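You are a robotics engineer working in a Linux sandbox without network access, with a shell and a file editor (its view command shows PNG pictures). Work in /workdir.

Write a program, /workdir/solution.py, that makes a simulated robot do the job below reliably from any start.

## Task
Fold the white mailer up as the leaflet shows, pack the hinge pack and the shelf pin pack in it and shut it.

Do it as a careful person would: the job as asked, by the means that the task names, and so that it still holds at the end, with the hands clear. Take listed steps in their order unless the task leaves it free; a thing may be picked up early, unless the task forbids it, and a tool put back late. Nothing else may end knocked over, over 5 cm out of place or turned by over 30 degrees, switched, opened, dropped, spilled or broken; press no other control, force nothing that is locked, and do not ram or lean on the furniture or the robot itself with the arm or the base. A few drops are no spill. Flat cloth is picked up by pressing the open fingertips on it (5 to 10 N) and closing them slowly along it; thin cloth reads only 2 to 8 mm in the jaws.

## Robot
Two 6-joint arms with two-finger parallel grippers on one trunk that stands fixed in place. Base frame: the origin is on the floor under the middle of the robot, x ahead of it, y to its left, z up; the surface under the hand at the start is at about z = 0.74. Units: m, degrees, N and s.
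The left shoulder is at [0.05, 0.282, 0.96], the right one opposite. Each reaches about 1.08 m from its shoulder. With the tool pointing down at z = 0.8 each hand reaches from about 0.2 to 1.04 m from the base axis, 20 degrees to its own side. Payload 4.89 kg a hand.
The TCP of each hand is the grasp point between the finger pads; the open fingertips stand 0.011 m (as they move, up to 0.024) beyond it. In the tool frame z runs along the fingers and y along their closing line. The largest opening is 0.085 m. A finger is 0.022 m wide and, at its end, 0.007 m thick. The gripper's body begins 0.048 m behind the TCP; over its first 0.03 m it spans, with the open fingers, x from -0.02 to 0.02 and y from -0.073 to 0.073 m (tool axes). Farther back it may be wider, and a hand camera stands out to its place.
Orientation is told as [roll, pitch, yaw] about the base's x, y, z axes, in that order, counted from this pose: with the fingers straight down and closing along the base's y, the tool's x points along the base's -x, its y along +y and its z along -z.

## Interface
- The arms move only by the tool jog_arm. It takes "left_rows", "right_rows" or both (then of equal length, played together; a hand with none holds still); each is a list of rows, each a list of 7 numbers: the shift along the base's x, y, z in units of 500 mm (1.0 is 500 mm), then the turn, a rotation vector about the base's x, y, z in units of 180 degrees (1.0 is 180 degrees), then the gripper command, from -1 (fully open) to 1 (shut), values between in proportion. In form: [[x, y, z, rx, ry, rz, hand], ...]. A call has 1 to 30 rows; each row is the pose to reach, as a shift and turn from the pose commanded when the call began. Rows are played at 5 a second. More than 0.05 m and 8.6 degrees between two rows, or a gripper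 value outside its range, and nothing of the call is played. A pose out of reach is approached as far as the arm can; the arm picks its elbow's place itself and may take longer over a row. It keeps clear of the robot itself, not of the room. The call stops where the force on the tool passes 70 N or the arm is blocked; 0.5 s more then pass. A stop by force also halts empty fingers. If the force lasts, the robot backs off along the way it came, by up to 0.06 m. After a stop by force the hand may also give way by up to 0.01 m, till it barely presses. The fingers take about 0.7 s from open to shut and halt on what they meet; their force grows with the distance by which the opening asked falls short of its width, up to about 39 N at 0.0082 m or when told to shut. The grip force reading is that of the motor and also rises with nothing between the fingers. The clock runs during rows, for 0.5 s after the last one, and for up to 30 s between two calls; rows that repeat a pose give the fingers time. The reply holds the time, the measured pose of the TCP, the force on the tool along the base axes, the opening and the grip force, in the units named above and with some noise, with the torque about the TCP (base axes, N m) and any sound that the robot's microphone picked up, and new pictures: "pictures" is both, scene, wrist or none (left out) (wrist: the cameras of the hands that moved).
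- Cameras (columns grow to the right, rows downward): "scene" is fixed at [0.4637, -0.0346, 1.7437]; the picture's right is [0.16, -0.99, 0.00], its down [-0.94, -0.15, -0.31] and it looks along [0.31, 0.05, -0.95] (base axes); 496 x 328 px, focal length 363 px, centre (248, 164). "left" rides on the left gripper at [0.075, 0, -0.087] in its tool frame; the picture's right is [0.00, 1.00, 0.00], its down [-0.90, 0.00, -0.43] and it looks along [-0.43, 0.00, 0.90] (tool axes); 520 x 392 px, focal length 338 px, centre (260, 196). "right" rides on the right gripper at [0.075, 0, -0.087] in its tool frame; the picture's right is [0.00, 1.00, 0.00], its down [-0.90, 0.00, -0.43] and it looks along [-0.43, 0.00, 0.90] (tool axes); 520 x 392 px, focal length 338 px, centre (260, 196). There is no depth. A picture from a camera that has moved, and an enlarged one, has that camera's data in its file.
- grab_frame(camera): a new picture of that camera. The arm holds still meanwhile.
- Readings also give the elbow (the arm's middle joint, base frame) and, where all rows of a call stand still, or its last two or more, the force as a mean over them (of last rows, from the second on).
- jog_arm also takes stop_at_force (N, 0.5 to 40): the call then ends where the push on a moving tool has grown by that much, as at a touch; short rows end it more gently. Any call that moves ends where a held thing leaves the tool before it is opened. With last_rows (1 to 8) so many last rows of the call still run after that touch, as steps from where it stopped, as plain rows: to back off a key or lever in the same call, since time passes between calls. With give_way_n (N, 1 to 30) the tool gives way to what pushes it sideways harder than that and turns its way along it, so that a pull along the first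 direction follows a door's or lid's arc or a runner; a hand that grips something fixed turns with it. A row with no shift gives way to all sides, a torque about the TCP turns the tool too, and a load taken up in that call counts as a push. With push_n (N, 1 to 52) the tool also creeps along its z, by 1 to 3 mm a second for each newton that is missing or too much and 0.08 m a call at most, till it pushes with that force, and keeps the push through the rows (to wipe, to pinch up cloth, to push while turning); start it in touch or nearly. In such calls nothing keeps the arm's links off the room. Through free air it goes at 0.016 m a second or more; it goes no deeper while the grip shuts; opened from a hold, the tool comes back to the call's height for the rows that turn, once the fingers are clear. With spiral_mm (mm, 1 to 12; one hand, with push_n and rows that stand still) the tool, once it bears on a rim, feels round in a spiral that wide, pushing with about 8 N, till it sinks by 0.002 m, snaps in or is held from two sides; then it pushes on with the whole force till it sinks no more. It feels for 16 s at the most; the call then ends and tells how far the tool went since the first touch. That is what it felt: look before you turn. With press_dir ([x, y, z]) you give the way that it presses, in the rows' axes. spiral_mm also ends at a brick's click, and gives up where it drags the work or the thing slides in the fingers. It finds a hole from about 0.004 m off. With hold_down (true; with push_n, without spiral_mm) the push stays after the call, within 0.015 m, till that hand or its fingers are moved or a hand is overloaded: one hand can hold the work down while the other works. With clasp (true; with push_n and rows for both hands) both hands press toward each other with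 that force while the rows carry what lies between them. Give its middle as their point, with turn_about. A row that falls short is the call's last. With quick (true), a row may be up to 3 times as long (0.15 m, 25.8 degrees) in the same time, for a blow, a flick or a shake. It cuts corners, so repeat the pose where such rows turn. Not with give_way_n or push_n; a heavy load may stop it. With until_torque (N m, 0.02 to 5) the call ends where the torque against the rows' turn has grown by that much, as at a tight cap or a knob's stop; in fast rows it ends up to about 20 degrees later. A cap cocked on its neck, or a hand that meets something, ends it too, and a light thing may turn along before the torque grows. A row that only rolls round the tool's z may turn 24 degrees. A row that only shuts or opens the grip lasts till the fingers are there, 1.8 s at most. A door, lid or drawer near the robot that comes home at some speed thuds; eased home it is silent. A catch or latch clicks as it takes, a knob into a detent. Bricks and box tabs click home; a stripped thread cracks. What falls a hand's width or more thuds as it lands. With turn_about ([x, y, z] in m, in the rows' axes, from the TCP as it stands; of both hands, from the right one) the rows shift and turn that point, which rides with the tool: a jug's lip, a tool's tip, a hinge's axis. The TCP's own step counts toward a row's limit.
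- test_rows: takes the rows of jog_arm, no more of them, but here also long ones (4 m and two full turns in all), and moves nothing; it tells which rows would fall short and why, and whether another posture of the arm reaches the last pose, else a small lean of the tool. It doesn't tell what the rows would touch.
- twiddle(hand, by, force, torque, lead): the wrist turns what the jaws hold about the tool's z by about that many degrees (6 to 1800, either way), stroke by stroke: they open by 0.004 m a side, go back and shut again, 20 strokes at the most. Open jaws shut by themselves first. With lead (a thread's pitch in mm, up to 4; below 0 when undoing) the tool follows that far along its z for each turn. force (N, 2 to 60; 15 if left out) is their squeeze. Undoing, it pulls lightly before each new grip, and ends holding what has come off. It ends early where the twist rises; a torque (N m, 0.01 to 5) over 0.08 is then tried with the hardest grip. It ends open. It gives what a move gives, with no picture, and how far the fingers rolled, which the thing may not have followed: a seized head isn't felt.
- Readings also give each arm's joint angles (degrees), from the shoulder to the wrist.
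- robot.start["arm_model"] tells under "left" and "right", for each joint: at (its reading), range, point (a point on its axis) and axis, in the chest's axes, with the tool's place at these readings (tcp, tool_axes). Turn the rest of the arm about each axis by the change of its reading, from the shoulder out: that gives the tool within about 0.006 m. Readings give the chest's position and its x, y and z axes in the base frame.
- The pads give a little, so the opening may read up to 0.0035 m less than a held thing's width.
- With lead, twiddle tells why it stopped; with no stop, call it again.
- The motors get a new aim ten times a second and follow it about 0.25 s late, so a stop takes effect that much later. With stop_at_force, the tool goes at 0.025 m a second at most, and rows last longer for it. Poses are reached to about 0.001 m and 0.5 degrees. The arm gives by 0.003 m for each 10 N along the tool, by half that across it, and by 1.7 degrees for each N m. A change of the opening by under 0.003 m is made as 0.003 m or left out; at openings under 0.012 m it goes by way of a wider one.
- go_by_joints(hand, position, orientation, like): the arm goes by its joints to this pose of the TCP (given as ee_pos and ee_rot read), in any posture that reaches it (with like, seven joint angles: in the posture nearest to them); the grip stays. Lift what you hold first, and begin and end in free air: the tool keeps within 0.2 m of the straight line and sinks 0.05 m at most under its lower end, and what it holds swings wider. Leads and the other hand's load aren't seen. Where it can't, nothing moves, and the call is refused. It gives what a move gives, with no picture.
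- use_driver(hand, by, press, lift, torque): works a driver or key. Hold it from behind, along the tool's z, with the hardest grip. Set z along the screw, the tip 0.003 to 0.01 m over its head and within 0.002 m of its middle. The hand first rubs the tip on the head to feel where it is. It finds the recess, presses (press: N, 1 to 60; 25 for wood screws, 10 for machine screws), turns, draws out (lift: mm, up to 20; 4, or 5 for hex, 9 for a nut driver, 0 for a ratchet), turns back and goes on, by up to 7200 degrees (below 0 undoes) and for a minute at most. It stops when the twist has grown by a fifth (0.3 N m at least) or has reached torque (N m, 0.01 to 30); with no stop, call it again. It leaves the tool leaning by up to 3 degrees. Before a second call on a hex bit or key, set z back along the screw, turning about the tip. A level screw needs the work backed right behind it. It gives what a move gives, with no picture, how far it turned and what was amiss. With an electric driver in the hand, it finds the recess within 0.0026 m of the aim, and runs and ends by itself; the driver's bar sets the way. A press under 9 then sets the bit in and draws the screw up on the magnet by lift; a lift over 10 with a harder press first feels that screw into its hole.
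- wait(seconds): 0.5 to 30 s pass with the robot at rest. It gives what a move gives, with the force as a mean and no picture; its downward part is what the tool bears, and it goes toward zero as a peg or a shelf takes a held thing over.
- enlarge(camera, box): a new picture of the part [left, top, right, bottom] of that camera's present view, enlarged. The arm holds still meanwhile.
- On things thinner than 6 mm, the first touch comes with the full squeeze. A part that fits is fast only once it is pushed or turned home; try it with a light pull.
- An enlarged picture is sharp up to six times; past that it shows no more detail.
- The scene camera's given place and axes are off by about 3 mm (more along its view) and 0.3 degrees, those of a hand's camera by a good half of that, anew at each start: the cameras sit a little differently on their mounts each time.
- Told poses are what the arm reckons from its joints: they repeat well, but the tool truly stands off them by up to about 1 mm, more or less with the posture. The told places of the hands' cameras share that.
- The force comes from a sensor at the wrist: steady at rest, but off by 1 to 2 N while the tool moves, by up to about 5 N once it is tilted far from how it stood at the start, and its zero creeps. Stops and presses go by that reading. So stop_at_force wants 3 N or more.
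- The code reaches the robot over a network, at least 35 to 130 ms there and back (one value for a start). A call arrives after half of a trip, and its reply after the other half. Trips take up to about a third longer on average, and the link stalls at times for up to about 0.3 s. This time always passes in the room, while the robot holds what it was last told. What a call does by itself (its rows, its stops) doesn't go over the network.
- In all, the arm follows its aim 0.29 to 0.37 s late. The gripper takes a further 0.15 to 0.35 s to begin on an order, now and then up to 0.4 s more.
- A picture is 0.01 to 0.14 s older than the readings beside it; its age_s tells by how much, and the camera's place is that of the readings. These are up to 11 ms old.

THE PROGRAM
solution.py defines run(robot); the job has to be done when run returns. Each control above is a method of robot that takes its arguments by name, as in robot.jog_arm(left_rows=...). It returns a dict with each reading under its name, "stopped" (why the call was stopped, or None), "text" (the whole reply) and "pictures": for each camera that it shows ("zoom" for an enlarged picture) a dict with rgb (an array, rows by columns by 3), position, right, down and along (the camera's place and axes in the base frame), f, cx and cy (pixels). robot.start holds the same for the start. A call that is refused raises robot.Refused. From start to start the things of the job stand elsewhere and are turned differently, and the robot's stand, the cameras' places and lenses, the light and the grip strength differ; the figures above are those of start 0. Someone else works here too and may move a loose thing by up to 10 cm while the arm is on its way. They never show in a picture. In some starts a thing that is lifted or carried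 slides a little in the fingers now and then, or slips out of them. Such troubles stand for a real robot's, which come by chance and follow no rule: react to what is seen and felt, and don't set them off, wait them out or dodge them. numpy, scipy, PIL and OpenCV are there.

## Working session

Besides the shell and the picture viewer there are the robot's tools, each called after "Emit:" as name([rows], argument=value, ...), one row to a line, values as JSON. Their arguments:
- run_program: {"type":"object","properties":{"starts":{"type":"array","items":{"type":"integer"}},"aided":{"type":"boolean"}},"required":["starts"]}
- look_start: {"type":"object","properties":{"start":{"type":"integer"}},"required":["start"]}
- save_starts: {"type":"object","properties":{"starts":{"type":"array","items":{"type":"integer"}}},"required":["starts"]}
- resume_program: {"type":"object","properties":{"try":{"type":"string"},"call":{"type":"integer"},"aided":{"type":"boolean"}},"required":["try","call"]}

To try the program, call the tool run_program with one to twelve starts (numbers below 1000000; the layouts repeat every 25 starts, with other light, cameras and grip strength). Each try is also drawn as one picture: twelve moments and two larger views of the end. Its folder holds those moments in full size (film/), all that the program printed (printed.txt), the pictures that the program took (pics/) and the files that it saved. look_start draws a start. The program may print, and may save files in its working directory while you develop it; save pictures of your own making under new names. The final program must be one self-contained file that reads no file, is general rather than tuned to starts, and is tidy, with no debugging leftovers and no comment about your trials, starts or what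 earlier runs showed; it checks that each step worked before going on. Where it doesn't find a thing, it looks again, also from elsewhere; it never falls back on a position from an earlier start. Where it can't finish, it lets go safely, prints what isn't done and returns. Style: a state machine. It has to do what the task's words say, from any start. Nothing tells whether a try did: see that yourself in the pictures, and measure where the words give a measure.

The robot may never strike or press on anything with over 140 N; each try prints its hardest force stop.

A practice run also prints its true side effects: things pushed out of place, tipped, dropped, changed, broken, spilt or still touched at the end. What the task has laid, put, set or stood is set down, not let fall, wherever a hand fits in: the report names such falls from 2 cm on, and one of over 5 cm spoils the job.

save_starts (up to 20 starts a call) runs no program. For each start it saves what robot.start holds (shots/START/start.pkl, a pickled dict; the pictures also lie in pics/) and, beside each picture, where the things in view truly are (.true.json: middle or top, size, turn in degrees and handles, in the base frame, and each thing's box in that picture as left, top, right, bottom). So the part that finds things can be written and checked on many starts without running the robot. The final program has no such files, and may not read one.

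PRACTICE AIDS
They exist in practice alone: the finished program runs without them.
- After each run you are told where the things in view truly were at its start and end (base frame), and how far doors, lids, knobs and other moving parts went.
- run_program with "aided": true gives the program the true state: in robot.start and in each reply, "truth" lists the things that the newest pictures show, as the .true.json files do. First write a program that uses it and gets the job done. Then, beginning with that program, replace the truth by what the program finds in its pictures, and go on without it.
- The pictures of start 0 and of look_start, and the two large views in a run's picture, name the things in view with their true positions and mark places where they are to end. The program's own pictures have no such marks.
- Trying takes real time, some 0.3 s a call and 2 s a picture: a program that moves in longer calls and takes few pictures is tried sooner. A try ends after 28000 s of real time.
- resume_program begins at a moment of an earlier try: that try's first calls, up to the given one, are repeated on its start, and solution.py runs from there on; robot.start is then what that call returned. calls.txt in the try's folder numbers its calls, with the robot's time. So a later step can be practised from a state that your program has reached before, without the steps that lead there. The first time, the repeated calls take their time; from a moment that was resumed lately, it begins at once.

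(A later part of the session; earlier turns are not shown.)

```bash
cd /workdir && cat src/a_geo.py src/c_arms.py
```

```text
"""Folds the white mailer as its leaflet shows, packs both packs into it and shuts it.

Lengths are in mm, angles in degrees. The mailer's own frame has its origin under the
middle of the base, u to the right, v towards the lid and z up. A hand's pose is
(fingertips, axes, opening) in that frame.
"""
import re
from contextlib import suppress

import cv2
import numpy as np
from scipy.optimize import least_squares
from scipy.spatial.transform import Rotation


# ---------------------------------------------------------------- geometry

def V(*values):
    return np.array(values, float)


def turn(axis, degrees):
    axis = np.asarray(axis, float)
    return Rotation.from_rotvec(axis / np.linalg.norm(axis) * np.radians(degrees)).as_matrix()


def RX(degrees):
    return turn((1, 0, 0), degrees)


def RY(degrees):
    return turn((0, 1, 0), degrees)


def RZ(degrees):
    return turn((0, 0, 1), degrees)


def cos_sin(degrees):
    return np.cos(np.radians(degrees)), np.sin(np.radians(degrees))


def wrap(degrees, period=360):
    return (degrees + period / 2) % period - period / 2


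def inside(points, polygon):
    """Which of the points (n x 2) lie in the polygon."""
    a = np.asarray(polygon, float)
    b = np.roll(a, -1, 0)
    x, y = points[:, :1], points[:, 1:2]
    rise = np.where(b[:, 1] == a[:, 1], 1e-9, b[:, 1] - a[:, 1])
    crossed = ((a[:, 1] > y) != (b[:, 1] > y)) & (x < a[:, 0] + (y - a[:, 1]) * (b[:, 0] - a[:, 0]) / rise)
    return crossed.sum(1) % 2 == 1


# ---------------------------------------------------------------- the things

TABLE_Z = 740.0
CARD = 2.8
HALF_WIDTH, HALF_DEPTH = 98.3, 51.5     # from the middle of the base to its creases
EAR_CREASE, WING_CREASE, LID_DEPTH = 94.9, 87.1, 99.8
LID_CREASE = V(0, HALF_DEPTH, 54.2)     # once the back wall stands
BLANK_MIDDLE, BLANK_RADIUS = V(0, 45, 0), 230
SIDES = {-1: 'left', 1: 'right'}
PACKS = {'hinge pack': V(70, 40, 18), 'shelf pin pack': V(60, 36, 18)}


def make_panels():
    """name -> (parent, point on the crease, direction away from it, outline on the flat blank)"""
    def mirrored(half):
        return half + [(-u, v) for u, v in half[::-1] if u]

    panels = {
        'base': (None, None, None, mirrored([(98.3, -51.5), (98.3, 51.5)])),
        'front wall': ('base', (0, -51.5), (0, -1), mirrored(
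            [(0, -93.6), (5.5, -95.2), (9.5, -99.1), (11, -104.6), (96, -104.6), (96, -51.5)])),
        'back wall': ('base', (0, 51.5), (0, 1), mirrored([(96, 51.5), (96, 105)])),
        'lid': ('back wall', (0, 104.3), (0, 1), mirrored([(88.1, 104.3), (88.1, 205.1)])),
        'tuck flap': ('lid', (0, 204.1), (0, 1), mirrored(
            [(82.8, 204.1), (82.8, 230), (81.1, 238.4), (76.4, 245.6), (69.2, 250.3), (60.8, 252)]))}
    ear = [(94.9, 55), (138.7, 55), (142.7, 59), (142.7, 86.8), (117.7, 101.3), (94.9, 103)]
    for s, side in SIDES.items():
        for name, parent, crease, outline in (
                ('front ear', 'front wall', 94.9, [(u, -v) for u, v in ear]),
                ('back ear', 'back wall', 94.9, ear),
                ('outer wall', 'base', 98.3, [(98.3, -53.2), (152.6, -53.2), (152.6, 53.2), (98.3, 53.2)]),
                ('wall top', f'{side} outer wall', 151.3,
                 [(151.3, -49.2), (158.1, -48.9), (158.1, 48.9), (151.3, 49.2)]),
                ('inner wall', f'{side} wall top', 158.1,
                 [(158.1, -48.9), (209.7, -45.9), (209.7, -10), (212.7, -8), (212.7, 8), (209.7, 10),
                  (209.7, 45.9), (158.1, 48.9)]),
                ('lid wing', 'lid', 87.1,
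                 [(87.1, 107.7), (96, 109), (103, 112.5), (110, 118), (117, 127), (124, 137), (131.3, 150),
                  (131.3, 182.7), (87.1, 197.7)])):
            panels[f'{side} {name}'] = (parent, (s * crease, 0), (s, 0), [(s * u, v) for u, v in outline])
    return panels


def make_rim(panels):
    """Points along the panels' borders: panel number, place, outward normal, and whether the border is a cut."""
    number, places, normals = [], [], []
    for i, (_, _, _, outline) in enumerate(panels.values()):
        for a, b in zip(V(*outline), np.roll(outline, -1, 0)):
            length = np.linalg.norm(b - a)
            count = int(length / 5)
            normal = V(b[1] - a[1], a[0] - b[0]) / length
            if inside(((a + b) / 2 + normal * 0.5)[None], outline)[0]:
                normal = -normal
            for k in range(count):
                number.append(i)
                places.append(a + (b - a) * (k + 0.5) / count)
                normals.append(normal)
    places, normals = np.array(places), np.array(normals)
    joined = np.any([inside(places + 0.6 * normals, panel[3]) for panel in panels.values()], 0)
    return np.array(number), places, np.c_[normals, np.zeros(len(normals))], ~joined


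PANELS = make_panels()
RIM_PANEL, RIM_PLACE, RIM_NORMAL, RIM_CUT = make_rim(PANELS)


class Mailer:
    """Where the mailer lies and how far each of its creases is folded."""

    def __init__(self, x, y, yaw, z=TABLE_Z, angles=None):
        self.x, self.y, self.yaw, self.z = x, y, yaw, z
        self.angles = dict(angles or {})

    def origin(self):
        return V(self.x, self.y, self.z)

    def get(self, name):
        return self.angles.get(name, 0.0) if name in PANELS else getattr(self, name)

    def changed(self, values):
        other = Mailer(self.x, self.y, self.yaw, self.z, self.angles)
        for name, value in values.items():
            if name in PANELS:
                other.angles[name] = value
            else:
                setattr(other, name, value)
        return other

    def placed(self):
        """For each panel, the turn and the shift from the flat blank into the base frame."""
        place = {'base': (RZ(self.yaw), self.origin())}
        for name, (parent, point, away, _) in PANELS.items():
            if parent:
                fold, crease = turn((away[1], -away[0], 0), self.get(name)), V(*point, CARD / 2)
                axes, shift = place[parent]
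                place[name] = (axes @ fold, axes @ (crease - fold @ crease) + shift)
        return np.array([p[0] for p in place.values()]), np.array([p[1] for p in place.values()])


# ---------------------------------------------------------------- moving

class Failed(Exception):
    """A step did not come out as it should."""


class OutOfReach(Failed):
    """A hand did not get to its place."""


class GivenUp(Exception):
    """The job cannot be finished."""


TOOL_AT_ZERO = np.diag([-1.0, 1.0, -1.0])
DOWN = RZ(90) @ TOOL_AT_ZERO    # fingers down, closing along u, camera towards the robot
CAMERA_PLACE = V(75, 0, -111)   # in the tool's axes, from the shut fingertips
WIDE = 85


def to(tip=None, axes=None, opening=None, speed=None):
    """A waypoint; what is left out stays as it is."""
    return tip, axes, opening, speed


STILL = [to()]


def tip_length(opening):
    """How far the fingertips stand beyond the TCP."""
    return 24 - 53.8 * (0.9962 - np.sqrt(1 - (opening / 114.3 - 0.087) ** 2))


def leaning(tilt, towards, roll=0):
    """The hand with its wrist tilted towards a direction (0 is +u, 90 is +v)."""
    return RZ(towards + 90) @ RX(tilt) @ RZ(roll - towards - 90) @ DOWN


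def bulk(axes, direction=V(0, 0, 1)):
    """How far the corners of the shut fingertips stand out from their middle in a direction."""
    return 11 * abs(direction @ axes[:, 0]) + 6.5 * abs(direction @ axes[:, 1])


def pushing(point, normal, axes, outward=None, overlap=0):
    """The shut fingertips against a panel's back at a point, to push it along its normal.

    Where the fingers lie across the panel's border, outward leads to it and overlap is its distance.
    """
    shank = -axes[:, 2]
    across_border = overlap * max(0, normal @ shank) / max(shank @ outward, 0.3) if overlap else 0
    return to(point - normal * (bulk(axes, normal) + across_border + CARD / 2), axes, 0)


def looking(eye, target, roll=0):
    """The pose that puts the camera at eye, with the target in the part of its picture that the fingers leave free."""
    gaze = (V(*target) - eye) / np.linalg.norm(V(*target) - eye)
    x = np.cross(RZ(roll) @ DOWN[:, 1], gaze)
    x /= np.linalg.norm(x)
    axes = np.column_stack([x, np.cross(gaze, x), gaze]) @ RY(13.5)
    return to(eye - axes @ CAMERA_PLACE, axes, 0)


def gripper_shape(opening, whole):
    """Convex parts round the fingers (or the whole gripper), in the tool's axes from the fingertips."""
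    def slab(half_width, outline):
        return V(*[(x, y, -back) for x in (-half_width, half_width) for y, back in outline])

    h = opening / 2
    finger = [(h - 2, -2), (h + 9, -2), (h + 16, 38), (h - 2, 42)]
    links = [(h, 40), (h + 16, 37), (h + 34, 48), (66 + h / 4, 85), (40, 110), (0, 100)]
    parts = [slab(width, [(s * y, back) for y, back in outline])
             for s in SIDES for width, outline in ((13.5, finger), (18, links))]
    if whole:
        parts += [slab(48, [(-48, 90), (48, 90), (-60, 330), (60, 330)]),
                  slab(32, [(-26, 90), (26, 90), (-26, 145), (26, 145)]) + (70, 0, 0)]
    return parts


class Arms:
    """Both arms, moved along waypoints in a work frame. A hand is -1 (left) or 1 (right)."""

    def __init__(self, robot):
        self.robot, self.reply = robot, robot.start
        self.origin, self.axes = V(0, 0, TABLE_Z), RZ(-90)
        self.aim = {s: (*self.measured(s), self.opening(s)) for s in SIDES}
        self.clicks = 0

    def call(self, control, **arguments):
        try:
            reply = getattr(self.robot, control)(**arguments)
        except self.robot.Refused as refusal:
            raise Failed(f'the robot refused a call: {refusal}')
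        if 'left_ee_pos' in reply:
            self.reply = reply
        self.clicks += 'click' in str(reply.get('heard'))
        return reply

    def work_at(self, origin, yaw):
        self.origin, self.axes = V(*origin), RZ(yaw)

    def measured(self, s):
        turned = Rotation.from_euler('xyz', self.reply[SIDES[s] + '_ee_rot'], degrees=True).as_matrix()
        return 1000 * V(*self.reply[SIDES[s] + '_ee_pos']), turned @ TOOL_AT_ZERO

    def opening(self, s):
        return 1000 * self.reply[SIDES[s] + '_gripper_width']

    def local(self, tcp, axes, opening):
        return (tcp + axes[:, 2] * tip_length(opening) - self.origin) @ self.axes, self.axes.T @ axes, opening

    def tip(self, s):
        """Where the fingertips are."""
        return self.local(*self.measured(s), self.opening(s))[0]

    def pose(self, s):
        """The pose that the hand was last told."""
        return self.local(*self.aim[s])

    def follow(self, s):
        """Takes the pose that the hand has as the one it was told."""
        self.aim[s] = (*self.measured(s), self.aim[s][2])

    def grippers(self, camera):
        """The grippers' parts as that camera may see them, in the base frame."""
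        parts = []
        for s, side in SIDES.items():
            tcp, axes = self.measured(s)
            tip = tcp + axes[:, 2] * tip_length(self.opening(s))
            parts += [tip + part @ axes.T for part in gripper_shape(self.opening(s), side != camera)]
        return parts

    def path(self, s, waypoints, speed, turn_rate=40):
        """The poses of the TCP in the base frame, five to a second."""
        poses, now = [], self.pose(s)
        for *goal, own_speed in waypoints:
            tip, axes, opening = now
            now = [old if new is None else new for old, new in zip(now, goal)]
            shift, swing = V(*now[0]) - tip, Rotation.from_matrix(now[1] @ axes.T).as_rotvec()
            seconds = max((np.linalg.norm(shift) + 24 * np.linalg.norm(swing)) / (own_speed or speed),
                          np.degrees(np.linalg.norm(swing)) / turn_rate, abs(now[2] - opening) / 125)
            count = max(1, int(np.ceil(5 * seconds - 1e-6)))
            for t in np.arange(1, count + 1) / count:
                turned = self.axes @ Rotation.from_rotvec(swing * t).as_matrix() @ axes
                width = opening + (now[2] - opening) * t
                poses.append((self.origin + self.axes @ (tip + shift * t) - turned[:, 2] * tip_length(width),
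                              turned, width))
            now[0] = V(*now[0])
        return poses

    def rows(self, s, poses):
        tcp, axes, _ = self.aim[s]
        return [[*map(float, (place - tcp) / 500),
                 *map(float, Rotation.from_matrix(turned @ axes.T).as_rotvec() / np.pi),
                 float(np.clip(1 - 2 * opening / WIDE, -1, 1))] for place, turned, opening in poses]

    def move_both(self, ways, speed=220, **options):
        """Takes each hand through its waypoints. True if a touch that was asked for ended the move."""
        paths = {s: self.path(s, way, speed) for s, way in ways.items()}
        length = max(map(len, paths.values()))
        paths = {s: path + path[-1:] * (length - len(path)) for s, path in paths.items()}
        done = 0
        while done < length:
            end = min(length, done + 30)
            while end > done + 1 and any(Rotation.from_matrix(pose[1] @ self.aim[s][1].T).magnitude() > 2.9
                                         for s in paths for pose in paths[s][done:end]):
                end -= 1
            rows = {SIDES[s] + '_rows': self.rows(s, paths[s][done:end]) for s in paths}
            stopped = self.call('jog_arm', **rows, **options)['stopped']
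            slid_off = bool(stopped) and 'left the tool' in stopped
            if slid_off:
                row = re.search(r'row (\d+)', stopped)
                end = min(end, done + max(1, int(row.group(1)))) if row else end
            short = [s for s in paths if np.linalg.norm(self.measured(s)[0] - paths[s][end - 1][0]) > 22]
            for s in paths:
                self.aim[s] = paths[s][end - 1]
                if stopped or short or 'push_n' in options:
                    self.follow(s)
            if short and not stopped and 'push_n' not in options:
                raise OutOfReach('a hand did not get to its place')
            if stopped and not slid_off:
                if 'stop_at_force' in options:
                    return True
                raise Failed(f'a move was stopped: {stopped}')
            done = min(end, length - 1) if slid_off and end > done + 1 else end
        return False

    def move(self, s, waypoints, speed=220, **options):
        return self.move_both({s: waypoints}, speed, **options)

    def reaches(self, s, waypoints):
        reply = self.call('test_rows', **{SIDES[s] + '_rows': self.rows(s, self.path(s, waypoints, 5000, 5000))})
        return 'fall short' not in reply['text']

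    def wait(self, seconds):
        self.call('wait', seconds=seconds)

    def hold_down(self, s, u, v, axes):
        """Presses the card on the table, and keeps pressing while the other hand works."""
        self.move(s, [to((u, v, CARD + bulk(axes) + 3), axes, 0)], 120)
        self.move(s, STILL * 5, push_n=22, hold_down=True, press_dir=[0, 0, -1])
        if abs(self.tip(s)[2] - bulk(axes) - CARD) > 6:
            raise Failed('the mailer is not under the hand')

    def lift_off(self, s, shift):
        self.move(s, [to(self.pose(s)[0] + shift)] + STILL * 2, 200)
        self.follow(s)
```

```bash
cd /workdir && ls runs | tail -15 && ls runs/051_start14 runs/047_start14 && cat dev/x1.py && cat dev/overlay.py && cat sm.sh cl.sh
```

```text
043_start7
043_start9
044_start21
045_start7
046_start13
046_start14
046_start18
046_start37
046_start7
046_start9
047_start14
048_start14
049_start14
050_start14
051_start14
runs/047_start14:
calls.txt
film
film.png
log.txt
pics
printed.txt
solution.py
v001.pkl
v002.pkl
v003.pkl
v004.pkl

runs/051_start14:
calls.txt
film
film.png
log.txt
looks.txt
pics
printed.txt
solution.py
state003.txt
v001.pkl
v002.pkl
def run(robot):
    job=Job(robot); restore(job,STATE); arms=job.arms
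    job.side_walls()
import builtins, pickle, sys, os
np.set_printoptions(precision=1, suppress=True, linewidth=200)
def log(*a):
    with open('log.txt','a') as f: builtins.print(*a,file=f)
def print(*a):
    log('PRINT',*a); builtins.print(*a)
TRUTH={}; SEEN=[]; COUNT=[0]; PICS=[0]
def _note(r):
    if 'truth' in r:
        SEEN[:]=[t['name'].replace('white mailer','').strip() for t in r['truth']]
        for n,t in zip(SEEN,r['truth']): TRUTH[n]=t
def _short(n): return ''.join(x[0] for x in n.split()) if n!='lid' else 'lid'
def true_pose():
    t=TRUTH.get('')
    if t is None: return None
    return V(*t['centre'])*1000,t['yaw'],'' in SEEN
def _ang(self):
    o=' '.join(f"{_short(n)}={TRUTH[n]['now']:.0f}" for n in sorted(SEEN) if 'now' in TRUTH[n] and abs(TRUTH[n]['now'])>0.4)
    p=true_pose()
    if p and p[2]:
        d=(p[0]-self.origin)@self.axes; o+=f" @{d[0]:.0f},{d[1]:.0f},{d[2]:.0f} y{p[1]:.0f}"+(f" tilt{TRUTH['']['tilt']}" if TRUTH[''].get('tilt') else '')
    return o
_call=Arms.call
def _logged(self,control,**k):
    if not COUNT[0]: _note(self.robot.start)
    r=_call(self,control,**k); _note(r); COUNT[0]+=1
    f=sys._getframe(1); where=[]
    while f:
        if f.f_code.co_name not in ('move','move_both','<dictcomp>','<listcomp>','wait') and len(where)<2: where.append(f'{f.f_code.co_name}:{f.f_lineno}')
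        f=f.f_back
    g=lambda v:','.join(f'{x:.1f}' for x in v)
    if control in ('jog_arm','wait'):
        hs=[s for s in SIDES if SIDES[s]+'_rows' in k or np.linalg.norm(self.reply[SIDES[s]+'_contact_force'])>7]
        log(f"[{COUNT[0]} {r['clock']:.0f}s {'<'.join(where)}]",*[f"{SIDES[s][0]}:{g(self.tip(s))} F {g(V(*r[SIDES[s]+'_contact_force'])@self.axes)} w{self.opening(s):.1f}" for s in hs],'|',_ang(self),*(['STOP',r['stopped'][:70]] if r['stopped'] else []),*(['HEARD',r['heard']] if r.get('heard') else []),*(['FELLSHORT'] if 'fell short' in r['text'] or 'short by' in r['text'] else []))
    if control=='test_rows': log(f"[{COUNT[0]} test_rows]",{k:v for k,v in r.items() if k!='truth'} if 'VERB' in globals() else r['text'][:100])
    if control in ('grab_frame','enlarge'):
        PICS[0]+=1
        with open(f'v{PICS[0]:03d}.pkl','wb') as fh: pickle.dump(dict(camera=k['camera'],control=control,picture=r['pictures']['zoom' if control=='enlarge' else k['camera']],grippers=self.grippers(k['camera']),truth={n:TRUTH[n] for n in SEEN},known=dict(TRUTH),where=where,call=COUNT[0]),fh)
    return r
Arms.call=_logged
USE_TRUTH=False
_recognise=recognise
def true_mailer(m):
    t=TRUTH.get(''); ang=dict(m.angles)
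    for n in PANELS:
        if n in FRESH and 'now' in TRUTH[n] and (n in ang or abs(TRUTH[n]['now'])>3): ang[n]=TRUTH[n]['now']
    if '' not in FRESH: return Mailer(m.x,m.y,m.yaw,m.z,ang)
    return Mailer(t['centre'][0]*1000,t['centre'][1]*1000,t['yaw'],m.z,ang)
FRESH=set()
_view=Job.view
def _v(self,camera,box=None):
    v=_view(self,camera,box)
    if camera!='right': FRESH.clear()
    FRESH.update(SEEN); v.number=PICS[0]; return v
Job.view=_v
def recognise(views,mailer,doubtful,fixed):
    m=_recognise(views,mailer,doubtful,fixed); t=true_mailer(m or mailer)
    with open('looks.txt','a') as f: f.write(repr(dict(views=[v.number for v in views],guess=(float(mailer.x),float(mailer.y),float(mailer.yaw),float(mailer.z),{k:float(v) for k,v in mailer.angles.items()}),doubtful=list(doubtful),fixed=sorted(fixed),true=(float(t.x),float(t.y),float(t.yaw),float(t.z),{k:float(v) for k,v in t.angles.items()}),fresh=sorted(FRESH),mounts={k:[float(x) for x in v] for k,v in JOB[0].mounts.items()},colours={k:[float(x) for x in v] for k,v in JOB[0].table_colours.items()}))+'\n')
    if m is None: log('LOOK',[v.number for v in views],'none')
    else:
        e,n=agreement(views,m)
        log('LOOK',[v.number for v in views],f'{n/e:.2f}/{e} err',V(m.x-t.x,m.y-t.y,wrap(m.yaw-t.yaw)),'guess',V(mailer.x-t.x,mailer.y-t.y,wrap(mailer.yaw-t.yaw)),*[f'{_short(k)}={m.get(k):.0f}/{t.get(k):.0f}' for k in t.angles if k in doubtful or abs(m.get(k)-t.get(k))>3],'' if '' in FRESH else 'nobase')
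    return t if USE_TRUTH and mailer.angles else m
_find_pack=find_pack
def find_pack(view,name,z,wanted):
    p=_find_pack(view,name,z,wanted); t=TRUTH.get(name)
    if p or name in SEEN: log('PACK',name[:5],view.number,'none' if p is None else (p.foot[:2]-1000*V(*t['centre'][:2]) if t else '?',t and round(float(wrap(p.yaw-t['yaw'],180)),1),float(p.size[2])),t and (t['centre'],t['yaw'],t.get('tilt')))
    return p
JOB=[None]
_begin=Job.begin
def _b(self,task,*a,**k):
    JOB[0]=self; log('BEGIN',task,'call',COUNT[0])
    with open(f'state{COUNT[0]:03d}.txt','w') as f: f.write(repr(dump(self)))
    return _begin(self,task,*a,**k)
Job.begin=_b
def dump(j):
    m=j.mailer; L=lambda v:[float(x) for x in v]
    return dict(edge=j.edge and float(j.edge),ends={k:float(v) for k,v in j.ends.items()},colours={k:L(v) for k,v in j.table_colours.items()},mounts={k:L(v) for k,v in j.mounts.items()},
      mailer=m and (float(m.x),float(m.y),float(m.yaw),float(m.z),{k:float(v) for k,v in m.angles.items()}),packs={k:(L(p.size),*L(p.foot[:2]),float(p.yaw),float(p.foot[2])) for k,p in j.packs.items()},packed=sorted(j.packed),fixed=sorted(j.fixed))
def restore(j,d):
    JOB[0]=j; j.edge=d['edge']; j.ends=d['ends']; j.table_colours={k:np.float32(v) for k,v in d['colours'].items()}; j.mounts={k:V(*v) for k,v in d['mounts'].items()}
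    j.mailer=Mailer(*d['mailer']); j.packs={k:Pack(k,V(*p[0]),*p[1:]) for k,p in d['packs'].items()}; j.packed=set(d['packed']); j.fixed=set(d['fixed'])
#!/bin/bash
# summary of the newest runs
cd /workdir; n=${1:-$(ls runs | sort -V | tail -1 | cut -c1-3)}
for d in runs/${n}_start${2:-*}; do echo "== $d"; grep -hE "${3:-^(BEGIN|LOOK|PACK|PRINT)|FELLSHORT}" $(find $d -name log.txt) | sed -E 's/np.float64//g; s/array//g; s/  +/ /g' | cut -c1-${W:-170}; grep -A12 Traceback $d/printed.txt | tail -5; done
#!/bin/bash
# condensed log lines from stdin
sed -E 's/np.float64//g; s/array//g; s/  +/ /g; s/<[a-z_<>]+:[0-9]+\]/]/; s/ (llw|rlw|tf|lid|row|low|lwt|rwt|liw|riw|lbe|lfe|rbe|rfe)=-?[01]\b//g; s/ (lbe|lfe|rbe|rfe)=(88|89|90|91|92)\b//g' | cut -c1-${W:-170}
```

```bash
cd /workdir && for r in 047 048 049 050 051; do echo "== $r"; cat runs/${r}_start14/printed.txt | ./cl.sh | cut -c1-220 | head -40; done
```

```text
== 047
== 048
Traceback (most recent call last):
 File "solution.py", line 1591, in run
 job.side_walls()
 ~~~~~~~~~~~~~~^^
 File "solution.py", line 1375, in side_walls
 lock_side(arms, s)
 ~~~~~~~~~^^^^^^^^^
 File "solution.py", line 883, in lock_side
 raise Failed(f'the {SIDES[s]} tab did not click home')
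<run_path>.Failed: the right tab did not click home
== 049
== 050
Traceback (most recent call last):
 File "solution.py", line 1585, in run
 job.side_walls()
 ~~~~~~~~~~~~~~^^
 File "solution.py", line 1375, in side_walls
 lock_side(arms, s)
 ~~~~~~~~~^^^^^^^^^
 File "solution.py", line 883, in lock_side
 raise Failed(f'the {SIDES[s]} tab did not click home')
<run_path>.Failed: the right tab did not click home
== 051
Traceback (most recent call last):
 File "solution.py", line 1587, in run
 job.side_walls()
 ~~~~~~~~~~~~~~^^
 File "solution.py", line 1377, in side_walls
 lock_side(arms, s)
 ~~~~~~~~~^^^^^^^^^
 File "solution.py", line 885, in lock_side
 raise Failed(f'the {SIDES[s]} tab did not click home')
<run_path>.Failed: the right tab did not click home
```

```bash
cd /workdir && for r in 049 050; do echo "== $r"; tail -22 runs/${r}_start14/solution.py | sed -n '/def run/,$p'; cat runs/${r}_start14/log.txt | W=200 ./cl.sh | head -32; done
```

```text
== 049
def run(robot):
    job=Job(robot); restore(job,STATE); arms=job.arms
    job.mailer=job.mailer.changed({'x':min(job.edge+SETTLED,FARTHEST)}); job.at_mailer()
    arms.aim={1:(*arms.measured(1),0),-1:(*arms.measured(-1),0)}
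    s=1; u=EAR_CREASE
    for k in range(2):
        arms.move(s,[to((u,26,27),opening=14)]+STILL*2)
        arms.move(s,[to((u,26,3))]+STILL*2,20)
        arms.move(s,[to(opening=0)]+STILL*4)
        if arms.clicks: break
        arms.move(s,[to((u,26,-2))]+STILL*2,20)
    arms.move(s,[to((u,26,25),opening=26)],40)
[1 434s run:1589] r:94.6,26.0,27.3 F -2.9,-0.9,-0.9 w14.0 | bw=92 fw=92 row=90 rwt=50 @1,1,2 y-91
[2 436s run:1590] r:93.3,25.2,16.6 F -3.7,-2.8,28.6 w14.0 | bw=92 fw=92 row=89 rwt=72 @1,1,1 y-91
[3 438s run:1591] r:95.5,25.3,16.5 F 0.6,-3.3,27.3 w10.0 | bw=91 fw=91 row=90 rwt=70 @-0,-0,1 y-90
[4 440s run:1593] r:95.4,25.4,16.4 F 0.9,-4.3,39.0 w9.7 | bw=91 fw=91 row=90 rwt=70 @-0,-0,1 y-90
[5 441s run:1589] r:94.1,25.6,27.3 F -1.8,-0.7,-0.6 w14.3 | bw=92 fw=91 row=90 rwt=56 @1,-0,2 y-91
[6 443s run:1590] r:94.0,25.7,16.0 F -2.7,0.3,26.1 w14.3 | bw=92 fw=92 row=90 rwt=71 @1,-0,1 y-91
[7 445s run:1591] r:95.4,25.7,16.1 F 2.6,-1.3,29.0 w9.7 | bw=92 fw=92 row=90 rwt=70 @1,-0,1 y-91
[8 447s run:1593] r:95.3,25.8,16.1 F 2.8,-3.1,39.0 w9.7 | bw=92 fw=92 row=90 rwt=70 @-0,-0,1 y-90
[9 449s run:1594] r:94.8,25.4,25.2 F -1.7,-0.9,-0.2 w25.9 | bw=92 fw=92 row=89 rwt=55 @1,-0,2 y-91
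== 050
def run(robot):
    job=Job(robot); restore(job,STATE); arms=job.arms
    job.side_walls()
[1 296s raise_hands:1011] l:-94.3,-136.7,287.9 F 0.4,0.1,-1.9 w0.0 r:90.5,-33.2,286.0 F -0.2,-0.1,1.1 w0.0 | bw=69 fw=79 @-0,-1,1 y-90
LOOK [1, 2] 0.95/541 err [ 1.1 -0.3 -0.5] guess [ 1.1 -0.4 -0.5] lfe=95/92 
BEGIN folding the side walls call 3
[4 300s take_front_wall:773] l:-169.8,-19.8,150.7 F 0.1,0.3,-1.1 w0.0 r:44.8,-61.3,70.4 F -0.3,0.3,1.0 w32.1 | bw=69 fw=79 @-0,-1,1 y-90
[5 302s take_front_wall:774] r:30.7,-57.6,26.5 F -0.1,0.6,1.3 w32.1 | bw=69 fw=79 @-0,-1,1 y-90
[6 305s take_front_wall:777] r:30.4,-51.6,26.0 F -0.1,0.1,0.9 w2.7 | bw=69 fw=90 @1,-0,2 y-90
[7 306s take_front_wall:781] l:-170.5,-19.7,150.4 F -0.1,0.3,-1.1 w0.0 r:30.4,-51.5,25.9 F 0.6,-0.3,4.9 w2.7 | bw=69 fw=90 @1,-0,2 y-90
[8 312s square_walls:810] l:-95.6,10.9,27.1 F 0.8,1.1,-2.1 w2.7 | bw=70 fw=90 @-0,-0,1 y-90
[9 316s square_walls:814] l:-94.0,5.6,16.0 F -0.3,-5.8,35.7 w3.2 | bw=84 fw=92 @1,-1,1 y-91
[10 318s square_walls:818] l:-94.1,4.3,9.4 F -0.1,-8.4,39.4 w2.7 | bw=92 fw=93 @1,-1,1 y-91
[11 319s square_walls:819] l:-94.8,4.4,9.9 F 2.4,-0.9,1.1 w2.7 | bw=92 fw=92 @1,-1,2 y-91
[12 323s leave_front_wall:786] r:110.2,-52.4,109.7 F -0.3,0.2,0.7 w0.0 | bw=92 fw=92 @-0,-1,2 y-91
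[13 327s raise_side:851] l:-97.2,4.8,11.8 F 1.8,0.0,-1.5 w2.7 r:239.9,-4.6,13.9 F -1.0,1.0,1.5 w0.0 | bw=92 fw=92 low=9 @-2,-1,21 y-91 tilt11
[14 328s raise_side:853] r:188.3,-4.9,14.4 F 1.7,0.9,1.2 w0.0 | bw=92 fw=92 low=9 @-3,-1,21 y-91 tilt10
[15 329s raise_side:854] l:-95.1,5.1,9.7 F 0.3,0.5,0.3 w2.7 r:188.0,-5.2,27.5 F -0.2,1.1,0.2 w0.0 | bw=92 fw=92 riw=8 row=19 rwt=9 @-0,-0,3 y-91 tilt1
[16 332s raise_side:855] r:89.2,-4.8,93.4 F 1.8,0.3,0.3 w0.0 | riw=10 rlw=-4 row=90 rwt=10 @-0,-0,2 y-91
[17 334s raise_side:856] r:58.3,14.8,73.4 F 0.7,-1.2,2.5 w0.0 | riw=22 rlw=-3 row=90 rwt=59 @-1,1,2 y-90
[18 337s raise_side:858] r:84.0,14.8,72.2 F -1.3,-1.1,2.2 w52.1 | riw=18 rlw=-3 row=90 rwt=64 @-0,-0,2 y-90
[19 339s raise_side:859] r:84.4,19.0,48.1 F -1.4,-1.5,3.5 w52.1 | riw=47 row=90 rwt=71 @-0,-0,2 y-90
[20 341s lock_side:873] r:83.0,26.1,25.3 F -0.2,0.2,7.0 w38.9 | riw=74 row=89 rwt=72 @-0,1,1 y-90
[21 343s lock_side:874] r:95.0,26.3,25.3 F -1.8,-1.2,-1.5 w9.2 | riw=111 row=90 rwt=69 @-0,-0,2 y-90
[22 345s lock_side:876] r:95.0,26.8,23.3 F 2.3,-5.0,38.5 w9.7 | riw=111 row=90 rwt=69 @-0,-0,1 y-90
[23 347s lock_side:877] r:94.7,26.5,22.7 F -2.2,-0.5,0.6 w20.0 | riw=105 row=89 rwt=67 @-0,-0,2 y-90
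[24 349s lock_side:878] r:94.8,26.6,22.7 F -2.0,-0.9,0.5 w20.0 | riw=105 row=89 rwt=66 @-0,-0,2 y-90
[25 350s lock_side:879] r:95.3,26.0,24.3 F -1.9,-0.3,-0.5 w25.9 | riw=102 row=89 rwt=66 @1,-0,2 y-90
[26 353s lock_side:873] r:82.9,25.8,24.9 F -0.5,-0.5,6.5 w37.5 | bw=92 riw=95 rlw=-2 row=90 rwt=52 @-0,-0,1 y-91
[27 355s lock_side:874] r:95.0,26.6,25.6 F -1.6,-1.2,-2.8 w9.2 | riw=120 rlw=-2 row=90 rwt=60 @-0,-0,2 y-91 tilt1
[28 357s lock_side:876] r:95.2,26.7,23.5 F 2.1,-4.9,38.6 w9.2 | riw=119 rlw=-2 row=90 rwt=61 @-0,-0,1 y-90
[29 359s lock_side:877] r:94.9,26.8,22.8 F -2.1,-1.1,0.5 w20.0 | riw=111 rlw=-2 row=90 rwt=61 @-0,-0,2 y-90
[30 361s lock_side:878] r:94.9,26.9,22.9 F -2.2,-1.6,0.5 w20.0 | riw=111 rlw=-2 row=90 rwt=61 @-0,-0,2 y-90
[31 362s lock_side:879] r:94.5,25.3,25.2 F -1.8,-0.6,-0.4 w25.9 | riw=104 row=89 rwt=62 @1,-0,2 y-91
[32 365s lock_side:873] r:83.4,25.9,24.8 F 0.3,-0.2,5.7 w37.3 | bw=92 riw=97 rlw=-2 row=90 rwt=50 @-0,-0,1 y-91
```

```bash
cd /workdir && grep -n "BEGIN folding the side" -A32 runs/046_start7/log.txt | W=200 ./cl.sh | head -40; grep -h "LOOK" runs/046_start*/log.txt | grep -E "bw=|fw=" | cut -c1-160 | head -40
```

```text
123:BEGIN folding the side walls call 121
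124-[122 233s take_front_wall:773] l:-170.0,-19.9,150.0 F -0.3,0.8,-0.6 w0.0 r:44.6,-62.9,70.6 F 1.0,-1.3,0.8 w32.0 | bw=71 fw=79 lfe=93 @-1,0,1 y-91
125-[123 236s take_front_wall:774] r:29.0,-58.2,26.6 F 1.1,-1.1,0.7 w32.0 | bw=71 fw=79 lfe=93 @-1,0,1 y-91
126-[124 238s take_front_wall:777] r:29.5,-51.6,27.0 F 1.6,-1.6,0.8 w2.9 | bw=71 fw=90 lfe=93 @-1,0,2 y-91
127-[125 239s take_front_wall:781] l:-169.8,-19.8,150.1 F -0.5,0.9,-0.5 w0.0 r:29.4,-51.5,26.7 F 0.8,-2.2,4.9 w2.9 | bw=71 fw=90 lfe=93 @-1,1,1 y-91
128-[126 245s square_walls:810] l:-94.7,11.1,26.7 F -0.7,-0.1,1.0 w2.9 | bw=71 fw=90 @-1,1,1 y-91
129-[127 248s square_walls:814] l:-93.8,6.6,8.2 F -2.3,1.4,24.6 w3.2 | bw=93 fw=91 @0,-0,1 y-91
130-[128 250s square_walls:815] l:-94.5,5.0,8.5 F -1.2,2.2,3.0 w3.2 | bw=92 fw=91 @0,-1,1 y-91
131-[129 253s leave_front_wall:786] r:109.7,-52.1,110.0 F 0.6,-1.4,-0.1 w0.0 | bw=92 fw=91 @0,-1,2 y-91
132-[130 257s raise_side:845] l:-96.6,4.4,10.0 F -0.4,-0.6,0.9 w3.2 r:240.0,-5.5,14.2 F 2.9,-2.3,1.6 w0.0 | bw=92 fw=90 low=9 @-3,-1,20 y-91 tilt10
133-[131 258s raise_side:847] r:188.6,-5.8,14.7 F 5.0,-2.2,1.3 w0.0 | bw=92 fw=90 low=9 @-3,-1,20 y-91 tilt10
134-[132 259s raise_side:848] l:-94.0,4.8,8.9 F -2.4,0.2,4.0 w3.2 r:187.2,-5.3,28.2 F 3.8,-2.3,-0.8 w0.0 | bw=92 fw=91 riw=8 row=19 rwt=9 @0,-1,3 y-91 tilt1
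135-[133 262s raise_side:849] r:88.8,-5.4,94.1 F 3.5,-1.6,0.3 w0.0 | riw=9 rlw=2 row=90 rwt=11 @-1,1,2 y-90
136-[134 265s raise_side:850] r:57.9,13.8,72.8 F 2.0,-1.8,-1.7 w0.0 | riw=11 rlw=2 row=90 rwt=69 @-1,2,1 y-90
137-[135 268s raise_side:852] r:83.8,14.2,72.8 F 1.1,-0.3,-2.0 w52.0 | riw=9 rlw=2 row=87 rwt=74 @-1,2,1 y-90
138-[136 269s raise_side:853] r:83.5,18.5,48.6 F 1.9,-1.8,-0.9 w52.0 | riw=15 rlw=2 row=88 rwt=99 @-1,2,1 y-90
139-[137 271s lock_side:861] r:83.8,25.3,25.2 F 3.5,-1.7,2.4 w38.4 | bw=88 riw=47 rlw=2 row=89 rwt=98 @-1,2,1 y-90
140-[138 274s lock_side:862] r:95.1,25.4,26.0 F 4.6,-1.5,-3.1 w9.6 | riw=110 rlw=2 row=90 rwt=70 @0,1,2 y-90
141-[139 276s lock_side:864] r:95.0,25.4,17.1 F 6.6,-2.0,27.1 w9.6 | riw=90 rlw=2 row=90 rwt=90 @0,1,1 y-90 HEARD click
142-[140 278s lock_side:865] r:95.2,25.0,17.5 F 2.6,-0.7,-2.2 w19.5 | riw=89 rlw=2 row=90 rwt=90 @0,1,1 y-90
143-[141 280s lock_side:866] r:95.2,25.0,17.5 F 2.4,-0.7,-2.3 w19.5 | riw=89 rlw=2 row=90 rwt=90 @0,1,1 y-90
144-[142 281s lock_side:867] r:94.3,25.2,25.4 F 1.6,-0.5,-3.7 w26.4 | riw=89 rlw=2 row=89 rwt=90 @0,1,2 y-90
145-[143 284s take_side_wall:874] r:95.1,14.4,25.5 F 4.4,-0.8,-3.4 w9.6 | riw=90 rlw=2 row=90 rwt=90 @0,1,1 y-90
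146-[144 287s leave_side_wall:882] l:-154.6,-25.5,102.1 F -0.3,-1.0,0.3 w0.0 | bw=88 fw=89 riw=90 rlw=2 row=90 rwt=90 @-1,2,2 y-90
147-[145 290s raise_side:845] l:-239.9,-5.2,12.8 F -0.5,0.7,0.1 w0.0 r:100.0,14.5,28.1 F 1.8,-0.7,-3.8 w9.6 | bw=88 fw=89 riw=90 rlw=2 row=90 rwt=90 @1,2,22 y-91 tilt10
148-[146 291s raise_side:847] l:-188.7,-4.8,13.5 F -5.2,0.6,1.0 w0.0 r:101.1,14.6,27.5 F 6.6,-0.7,-4.7 w9.6 | bw=88 fw=89 riw=90 rlw=2 row=90 rwt=90 @3,2,20 y-91 tilt10
149-[147 292s raise_side:848] l:-187.9,-4.8,26.7 F -0.9,1.0,-1.2 w0.0 r:94.9,15.1,25.8 F 2.3,-0.5,-2.6 w9.6 | bw=88 fw=89 liw=7 low=18 lwt=8 riw=90 rlw=2 row=90 rwt=90 @-1,2,4 y-91 tilt1
150-[148 295s raise_side:849] l:-89.1,-5.3,92.0 F -3.1,0.5,-0.6 w0.0 | liw=9 low=90 lwt=12 riw=90 rlw=2 row=90 rwt=90 @-1,2,4 y-91 tilt1
151-[149 297s raise_side:850] l:-57.9,14.9,70.4 F -1.4,-1.7,3.1 w0.0 | liw=11 low=90 lwt=72 riw=91 row=90 rwt=90 @-1,3,2 y-91
152-[150 300s raise_side:852] l:-83.5,14.6,71.1 F -0.2,-1.5,2.5 w52.8 | liw=9 low=88 lwt=76 riw=91 rlw=2 row=90 rwt=90 @-1,2,2 y-91
153-[151 302s raise_side:853] l:-84.5,19.3,46.8 F -0.5,-1.3,4.1 w52.8 | liw=17 low=88 lwt=99 riw=91 rlw=2 row=90 rwt=90 @-1,3,2 y-91
154-[152 304s lock_side:861] l:-83.9,25.6,24.1 F -2.8,-1.4,12.1 w39.2 | liw=46 low=89 lwt=98 riw=91 rlw=2 row=90 rwt=90 @-1,3,1 y-91
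155-[153 306s lock_side:862] l:-95.2,26.2,24.6 F -1.9,-1.1,1.1 w9.1 | liw=109 low=90 lwt=71 riw=91 rlw=2 row=90 rwt=90 @-1,3,2 y-91
LOOK [25, 26] 0.98/473 err [-0.5 -0.2  0.4] guess [-0.1 -1.8 -0.3] bw=79/79 
LOOK [27, 28] 0.96/542 err [-0.6 -0.5  0.2] guess [-2.5  0.8  1.4] fw=78/79 
LOOK [30, 31] 0.98/474 err [-0.1  0.2  0.3] guess [ 0.5 -1.  -0.4] bw=79/79 
LOOK [32, 33] 0.93/524 err [ 0.5  0.8 -0. ] guess [-2.1  2.2  1.3] fw=77/79 
LOOK [22, 23] 0.99/477 err [ 0.4  0.5 -0.5] guess [ 0.3 -0.5 -0.9] bw=79/79 
LOOK [24, 25] 0.98/547 err [0.7 0.1 0. ] guess [-1.6  2.5  1.5] fw=78/78 
LOOK [28, 29] 0.99/463 err [ 0.3 -1.6 -0. ] guess [ 1.3 -2.8 -1.4] bw=79/79 
LOOK [30, 31] 0.99/551 err [ 0.1 -1.2  0.3] guess [-2.7  0.4  2. ] fw=78/78 
LOOK [22, 23] 0.99/471 err [-0.  -0.3  0.1] guess [ 0.2 -1.8 -0.8] bw=79/79 
LOOK [24, 25] 0.94/489 err [-0.3  0.2  0.5] guess [-4.   1.7  2.1] fw=76/78 
LOOK [25, 26] 0.98/484 err [-0.4  0.1 -0.1] guess [-0.3 -1.3 -0.8] bw=80/79 
LOOK [27, 28] 0.94/525 err [-0.1  0.3 -0.2] guess [-2.4  2.1  0.9] fw=78/78 
```

```bash
cd /workdir && grep -h "fold_front_wall\|fold_back_wall" runs/046_start14/log.txt runs/046_start7/log.txt | W=190 ./cl.sh; cat dev/dry.py
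```

```text
[99 164s fold_back_wall:725] l:-24.4,-93.7,9.4 F 0.8,-0.3,-1.6 w0.0 r:109.0,227.9,8.2 F -0.5,2.0,1.2 w0.0 | @-0,1,2 y-89
[100 165s fold_back_wall:727] l:-24.4,-93.7,-0.8 F 1.0,1.1,0.3 w0.0 | fw=-2 @-0,-2,17 y-89 tilt13
[101 166s fold_back_wall:728] r:68.9,227.9,7.7 F 0.0,1.3,0.5 w0.0 | fw=-2 @-0,-2,19 y-89 tilt14
[102 168s fold_back_wall:729] l:0.7,-26.0,36.9 F 1.4,-1.2,-1.7 w0.0 | fw=-1 @-1,-1,9 y-89 tilt6
[103 170s hold_down:697] l:0.6,-25.1,13.2 F 1.2,-1.9,2.2 w0.0 | bw=5 fw=2 lid=3 @-1,-1,3 y-89 tilt2
[104 171s hold_down:698] l:0.2,-25.5,12.0 F 0.1,-0.7,22.1 w0.0 | bw=6 fw=1 lid=5 @-1,-1,1 y-89
[105 176s fold_back_wall:735] l:0.1,-25.4,12.1 F 0.2,-0.8,22.0 w0.0 r:44.4,-59.2,88.1 F 2.9,1.6,7.7 w0.0 | bw=137 fw=1 lbe=-4 lid=14 rbe=-4 tf=-5 @-1,-0,1 y-89
[106 182s fold_back_wall:736] l:0.1,-25.4,12.1 F 0.3,-0.9,21.8 w0.0 r:44.1,-59.4,87.6 F 2.3,1.6,7.2 w0.0 | bw=138 fw=1 lbe=-6 lid=12 rbe=-6 tf=-5 @-1,-0,1 y-89
[107 186s fold_back_wall:738] l:0.2,-25.3,12.0 F 0.2,-1.3,22.9 w0.0 r:138.2,124.7,179.1 F -0.5,0.8,1.0 w0.0 | bw=79 fw=1 @-1,-0,1 y-89
[108 188s lift_off:703] l:0.1,-25.9,15.7 F 2.5,-1.0,-2.7 w0.0 | bw=79 fw=1 @-1,-0,1 y-89
[112 195s fold_front_wall:758] l:-44.9,-130.1,69.9 F 0.8,0.7,-1.7 w0.0 r:39.0,14.9,57.1 F 0.2,1.4,1.0 w0.0 | bw=79 fw=1 @0,0,1 y-89
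[113 196s hold_down:697] r:29.4,19.8,6.5 F 0.3,0.8,1.1 w0.0 | bw=75 fw=1 @0,0,1 y-89
[114 198s hold_down:698] r:28.6,20.3,3.5 F 1.0,-5.7,23.2 w0.0 | bw=75 fw=1 @0,0,1 y-89
[115 200s fold_front_wall:760] l:-25.7,-91.0,-26.3 F -0.8,-6.1,-1.7 w0.0 r:29.0,22.7,3.4 F 0.7,1.0,20.6 w0.0 | bw=74 fw=5 @0,3,1 y-90
[116 204s fold_front_wall:762] l:-25.4,-26.5,36.9 F 0.2,-5.6,-0.2 w0.0 r:29.0,22.9,3.4 F 0.5,1.7,21.0 w0.0 | bw=74 fw=135 @0,3,1 y-90
[117 211s fold_front_wall:763] r:28.9,23.0,3.4 F 0.0,2.2,20.4 w0.0 | bw=74 fw=135 @0,3,1 y-90
[118 213s fold_front_wall:765] l:-25.6,-82.3,68.2 F 0.6,0.3,-1.7 w0.0 r:28.8,23.0,3.4 F 0.7,3.3,22.5 w0.0 | bw=74 fw=79 @0,3,1 y-90
[119 214s lift_off:703] r:38.8,20.1,12.4 F -1.1,0.8,0.4 w0.0 | bw=74 fw=79 @2,2,1 y-90
[66 96s fold_back_wall:725] l:-25.2,-91.8,10.7 F -0.5,0.0,0.2 w0.0 r:109.7,226.9,8.5 F 3.7,-2.8,1.6 w0.0 | fw=0 @-1,1,2 y-90
[67 98s fold_back_wall:727] l:-25.2,-91.9,0.4 F -0.2,0.5,1.9 w0.0 | fw=-2 @-1,-1,16 y-90 tilt12
[68 98s fold_back_wall:728] r:69.4,227.8,8.2 F 3.7,-3.3,1.1 w0.0 | fw=-2 @-1,-1,18 y-90 tilt13
[69 101s fold_back_wall:729] l:-0.3,-24.0,37.9 F -0.5,-0.4,1.8 w0.0 | fw=-1 @-1,-0,9 y-90 tilt6
[70 102s hold_down:697] l:-0.3,-23.5,14.8 F -0.3,0.1,4.6 w0.0 | bw=3 fw=1 lid=2 @-2,-0,5 y-90 tilt3
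[71 104s hold_down:698] l:-0.6,-23.5,12.5 F -1.0,0.3,20.4 w0.0 | bw=7 fw=1 lid=5 @-2,-0,1 y-90
[72 108s fold_back_wall:735] l:-0.8,-23.3,12.6 F -0.6,0.0,21.6 w0.0 r:45.5,-59.1,88.8 F 4.2,-1.1,6.6 w0.0 | bw=137 fw=1 lbe=-4 lid=14 rbe=-4 tf=-6 @-2,1,1 y-89
[73 115s fold_back_wall:736] l:-0.8,-23.3,12.6 F -0.9,-0.1,21.4 w0.0 r:45.0,-59.3,88.5 F 3.9,-0.4,5.9 w0.0 | bw=138 fw=1 lbe=-6 lid=12 rbe=-6 tf=-6 @-2,1,1 y-89
[74 118s fold_back_wall:738] l:-0.8,-23.2,12.6 F -3.3,0.4,22.9 w0.0 r:139.3,123.9,180.0 F 2.4,-2.5,0.9 w0.0 | bw=79 fw=1 @-2,1,1 y-89
[75 119s lift_off:703] l:-0.9,-23.8,19.6 F -0.2,-0.4,1.5 w0.0 | bw=79 fw=1 @-2,-0,1 y-89
[79 126s fold_front_wall:758] l:-44.5,-130.2,69.8 F -0.3,0.2,0.6 w0.0 r:39.4,14.8,58.6 F 1.4,-2.2,1.0 w0.0 | bw=79 fw=1 @-0,0,1 y-89
[80 127s hold_down:697] r:29.0,19.0,7.3 F 1.6,-1.9,1.2 w0.0 | bw=76 fw=1 @-0,1,1 y-89
[81 129s hold_down:698] r:29.4,19.1,3.3 F 2.7,-7.9,21.7 w0.0 | bw=76 fw=1 @-0,1,1 y-89
[82 131s fold_front_wall:760] l:-26.8,-91.7,-28.3 F -3.2,-7.8,0.0 w0.0 r:29.9,21.5,3.2 F 3.6,-0.9,20.0 w0.0 | bw=75 fw=5 @-0,4,1 y-90
[83 135s fold_front_wall:762] l:-25.5,-25.9,35.7 F 1.2,-4.5,1.3 w0.0 r:29.8,21.9,3.2 F 3.1,-1.5,22.8 w0.0 | bw=75 fw=134 @-0,5,1 y-91
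[84 142s fold_front_wall:763] r:29.7,21.9,3.2 F 2.8,-1.2,22.9 w0.0 | bw=75 fw=134 @-0,5,1 y-91
[85 144s fold_front_wall:765] l:-25.7,-82.5,68.5 F -0.4,0.3,-0.6 w0.0 r:29.7,22.0,3.2 F 3.1,-0.7,22.4 w0.0 | bw=75 fw=78 @-0,5,1 y-91
[86 145s lift_off:703] r:39.6,19.7,13.6 F 1.6,-2.2,0.2 w0.0 | bw=75 fw=78 @2,4,1 y-91
"""dry run of the fold motions: reach per call"""
import sys
for f in ('a_geo','b_vision','c_arms','d_folds','e_job'): exec(compile(open(f'/workdir/src/{f}.py').read(),f,'exec'))
np.set_printoptions(precision=0,suppress=True,linewidth=200)
def ik(s,tcp,R):
    s=-s; o=V(60,420*s,960)
    P5=tcp-R[:,2]*242; d=P5-o; r=np.hypot(*d[:2])
    az=np.arctan2(d[1],d[0])+s*np.arcsin(min(1,133.3/r))
    f=V(np.cos(az),np.sin(az),0); n=V(-f[1],f[0],0)
    c=np.cross(R[:,2],n); sing=np.degrees(np.arcsin(min(1,np.linalg.norm(c)))); a5=c/np.linalg.norm(c)
    P4=P5-99.7*a5; e=P4-o; D=np.hypot(e@f,e[2])
    j7=np.degrees(np.arctan2(np.cross(-a5,R[:,0])@-R[:,2],-a5@R[:,0]))
    return D,sing,j7,P4
class Dry(Arms):
    def __init__(self):
        self.origin,self.axes=V(0,0,TABLE_Z),RZ(-90); self.clicks=0; self.fake=None
        self.aim={s:(V(600,-250*s,1000),TOOL_AT_ZERO,0) for s in SIDES}; self.rec=[]
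    def measured(self,s): return self.aim[s][:2]
    def opening(self,s):
        return {'take_front_wall':3,'square_walls':5,'take_side_wall':9,'lock_side':9,'fold_tuck_flap':3}.get(sys._getframe(1).f_code.co_name,self.aim[s][2])
    def wait(self,t): pass
    def move_both(self,ways,speed=220,**o):
        f=sys._getframe(1)
        while f.f_code.co_name in('move','hold_down','lift_off'): f=f.f_back
        self.clicks+=1
        for s,w in ways.items():
            p=self.path(s,w,speed); k=[ik(s,*q[:2]) for q in p]
            i=int(np.argmax([x[0] for x in k]))
            self.rec.append((f'{f.f_code.co_name}:{f.f_lineno}',s,k[i][0],min(x[0] for x in k),min(x[1] for x in k),max(abs(x[2]) for x in k),self.local(*p[i])[0],p))
            self.aim[s]=p[-1]
def flow(edge,y=0):
    j=Job.__new__(Job); a=j.arms=Dry(); j.z=740; j.edge=edge; j.view=lambda c:None; j.packed=set()
    j.mailer=Mailer(edge+OVERHANGING,y,-90)
    def look(flat=False):
        j.look_at_mailer(0); j.at_mailer()
    look(); j.look((230,40,270),(120,40,0),80); j.at_mailer()
    fold_back_wall(a,0); j.mailer.angles['back wall']=80; look()
    fold_back_wall(a,40); look()
    fold_front_wall(a,0); j.mailer.angles['front wall']=80; look()
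    for s in (1,-1):
        j.hold_front_wall(-s); fold_ear(a,s,1,10); fold_ear(a,s,-1,0); leave_front_wall(a,-s); look()
    j.hold_front_wall(1); square_walls(a,-1); leave_front_wall(a,1)
    for s in (1,-1):
        raise_side(a,s); lock_side(a,s)
        if s==1: take_side_wall(a,s)
        leave_side_wall(a,-s)
    leave_side_wall(a,-1); look()
    for s in (1,-1):
        j.hold_front_wall(-s); fold_wing(a,s,0); leave_front_wall(a,-s); look()
    j.hold_front_wall(1); fold_tuck_flap(a,0,0); leave_front_wall(a,1); look()
    shut_lid(a,0); look()
    j.look_at_mailer(1)
    return a
if __name__=='__main__':
    for edge,y in ((700,0),(700,25),(700,-25),(500,0)):
        print('edge',edge,y); seen=set()
        for w,s,D,Dm,sing,j7,tip,_ in flow(edge,y).rec:
            if (D>790 or Dm<250 or sing<15 or j7>165) and (w,s,round(D)) not in seen: seen.add((w,s,round(D))); print(f'  {w} {SIDES[s]} D={D:.0f} Dmin={Dm:.0f} sing={sing:.0f} j7={j7:.0f} at',tip)
```

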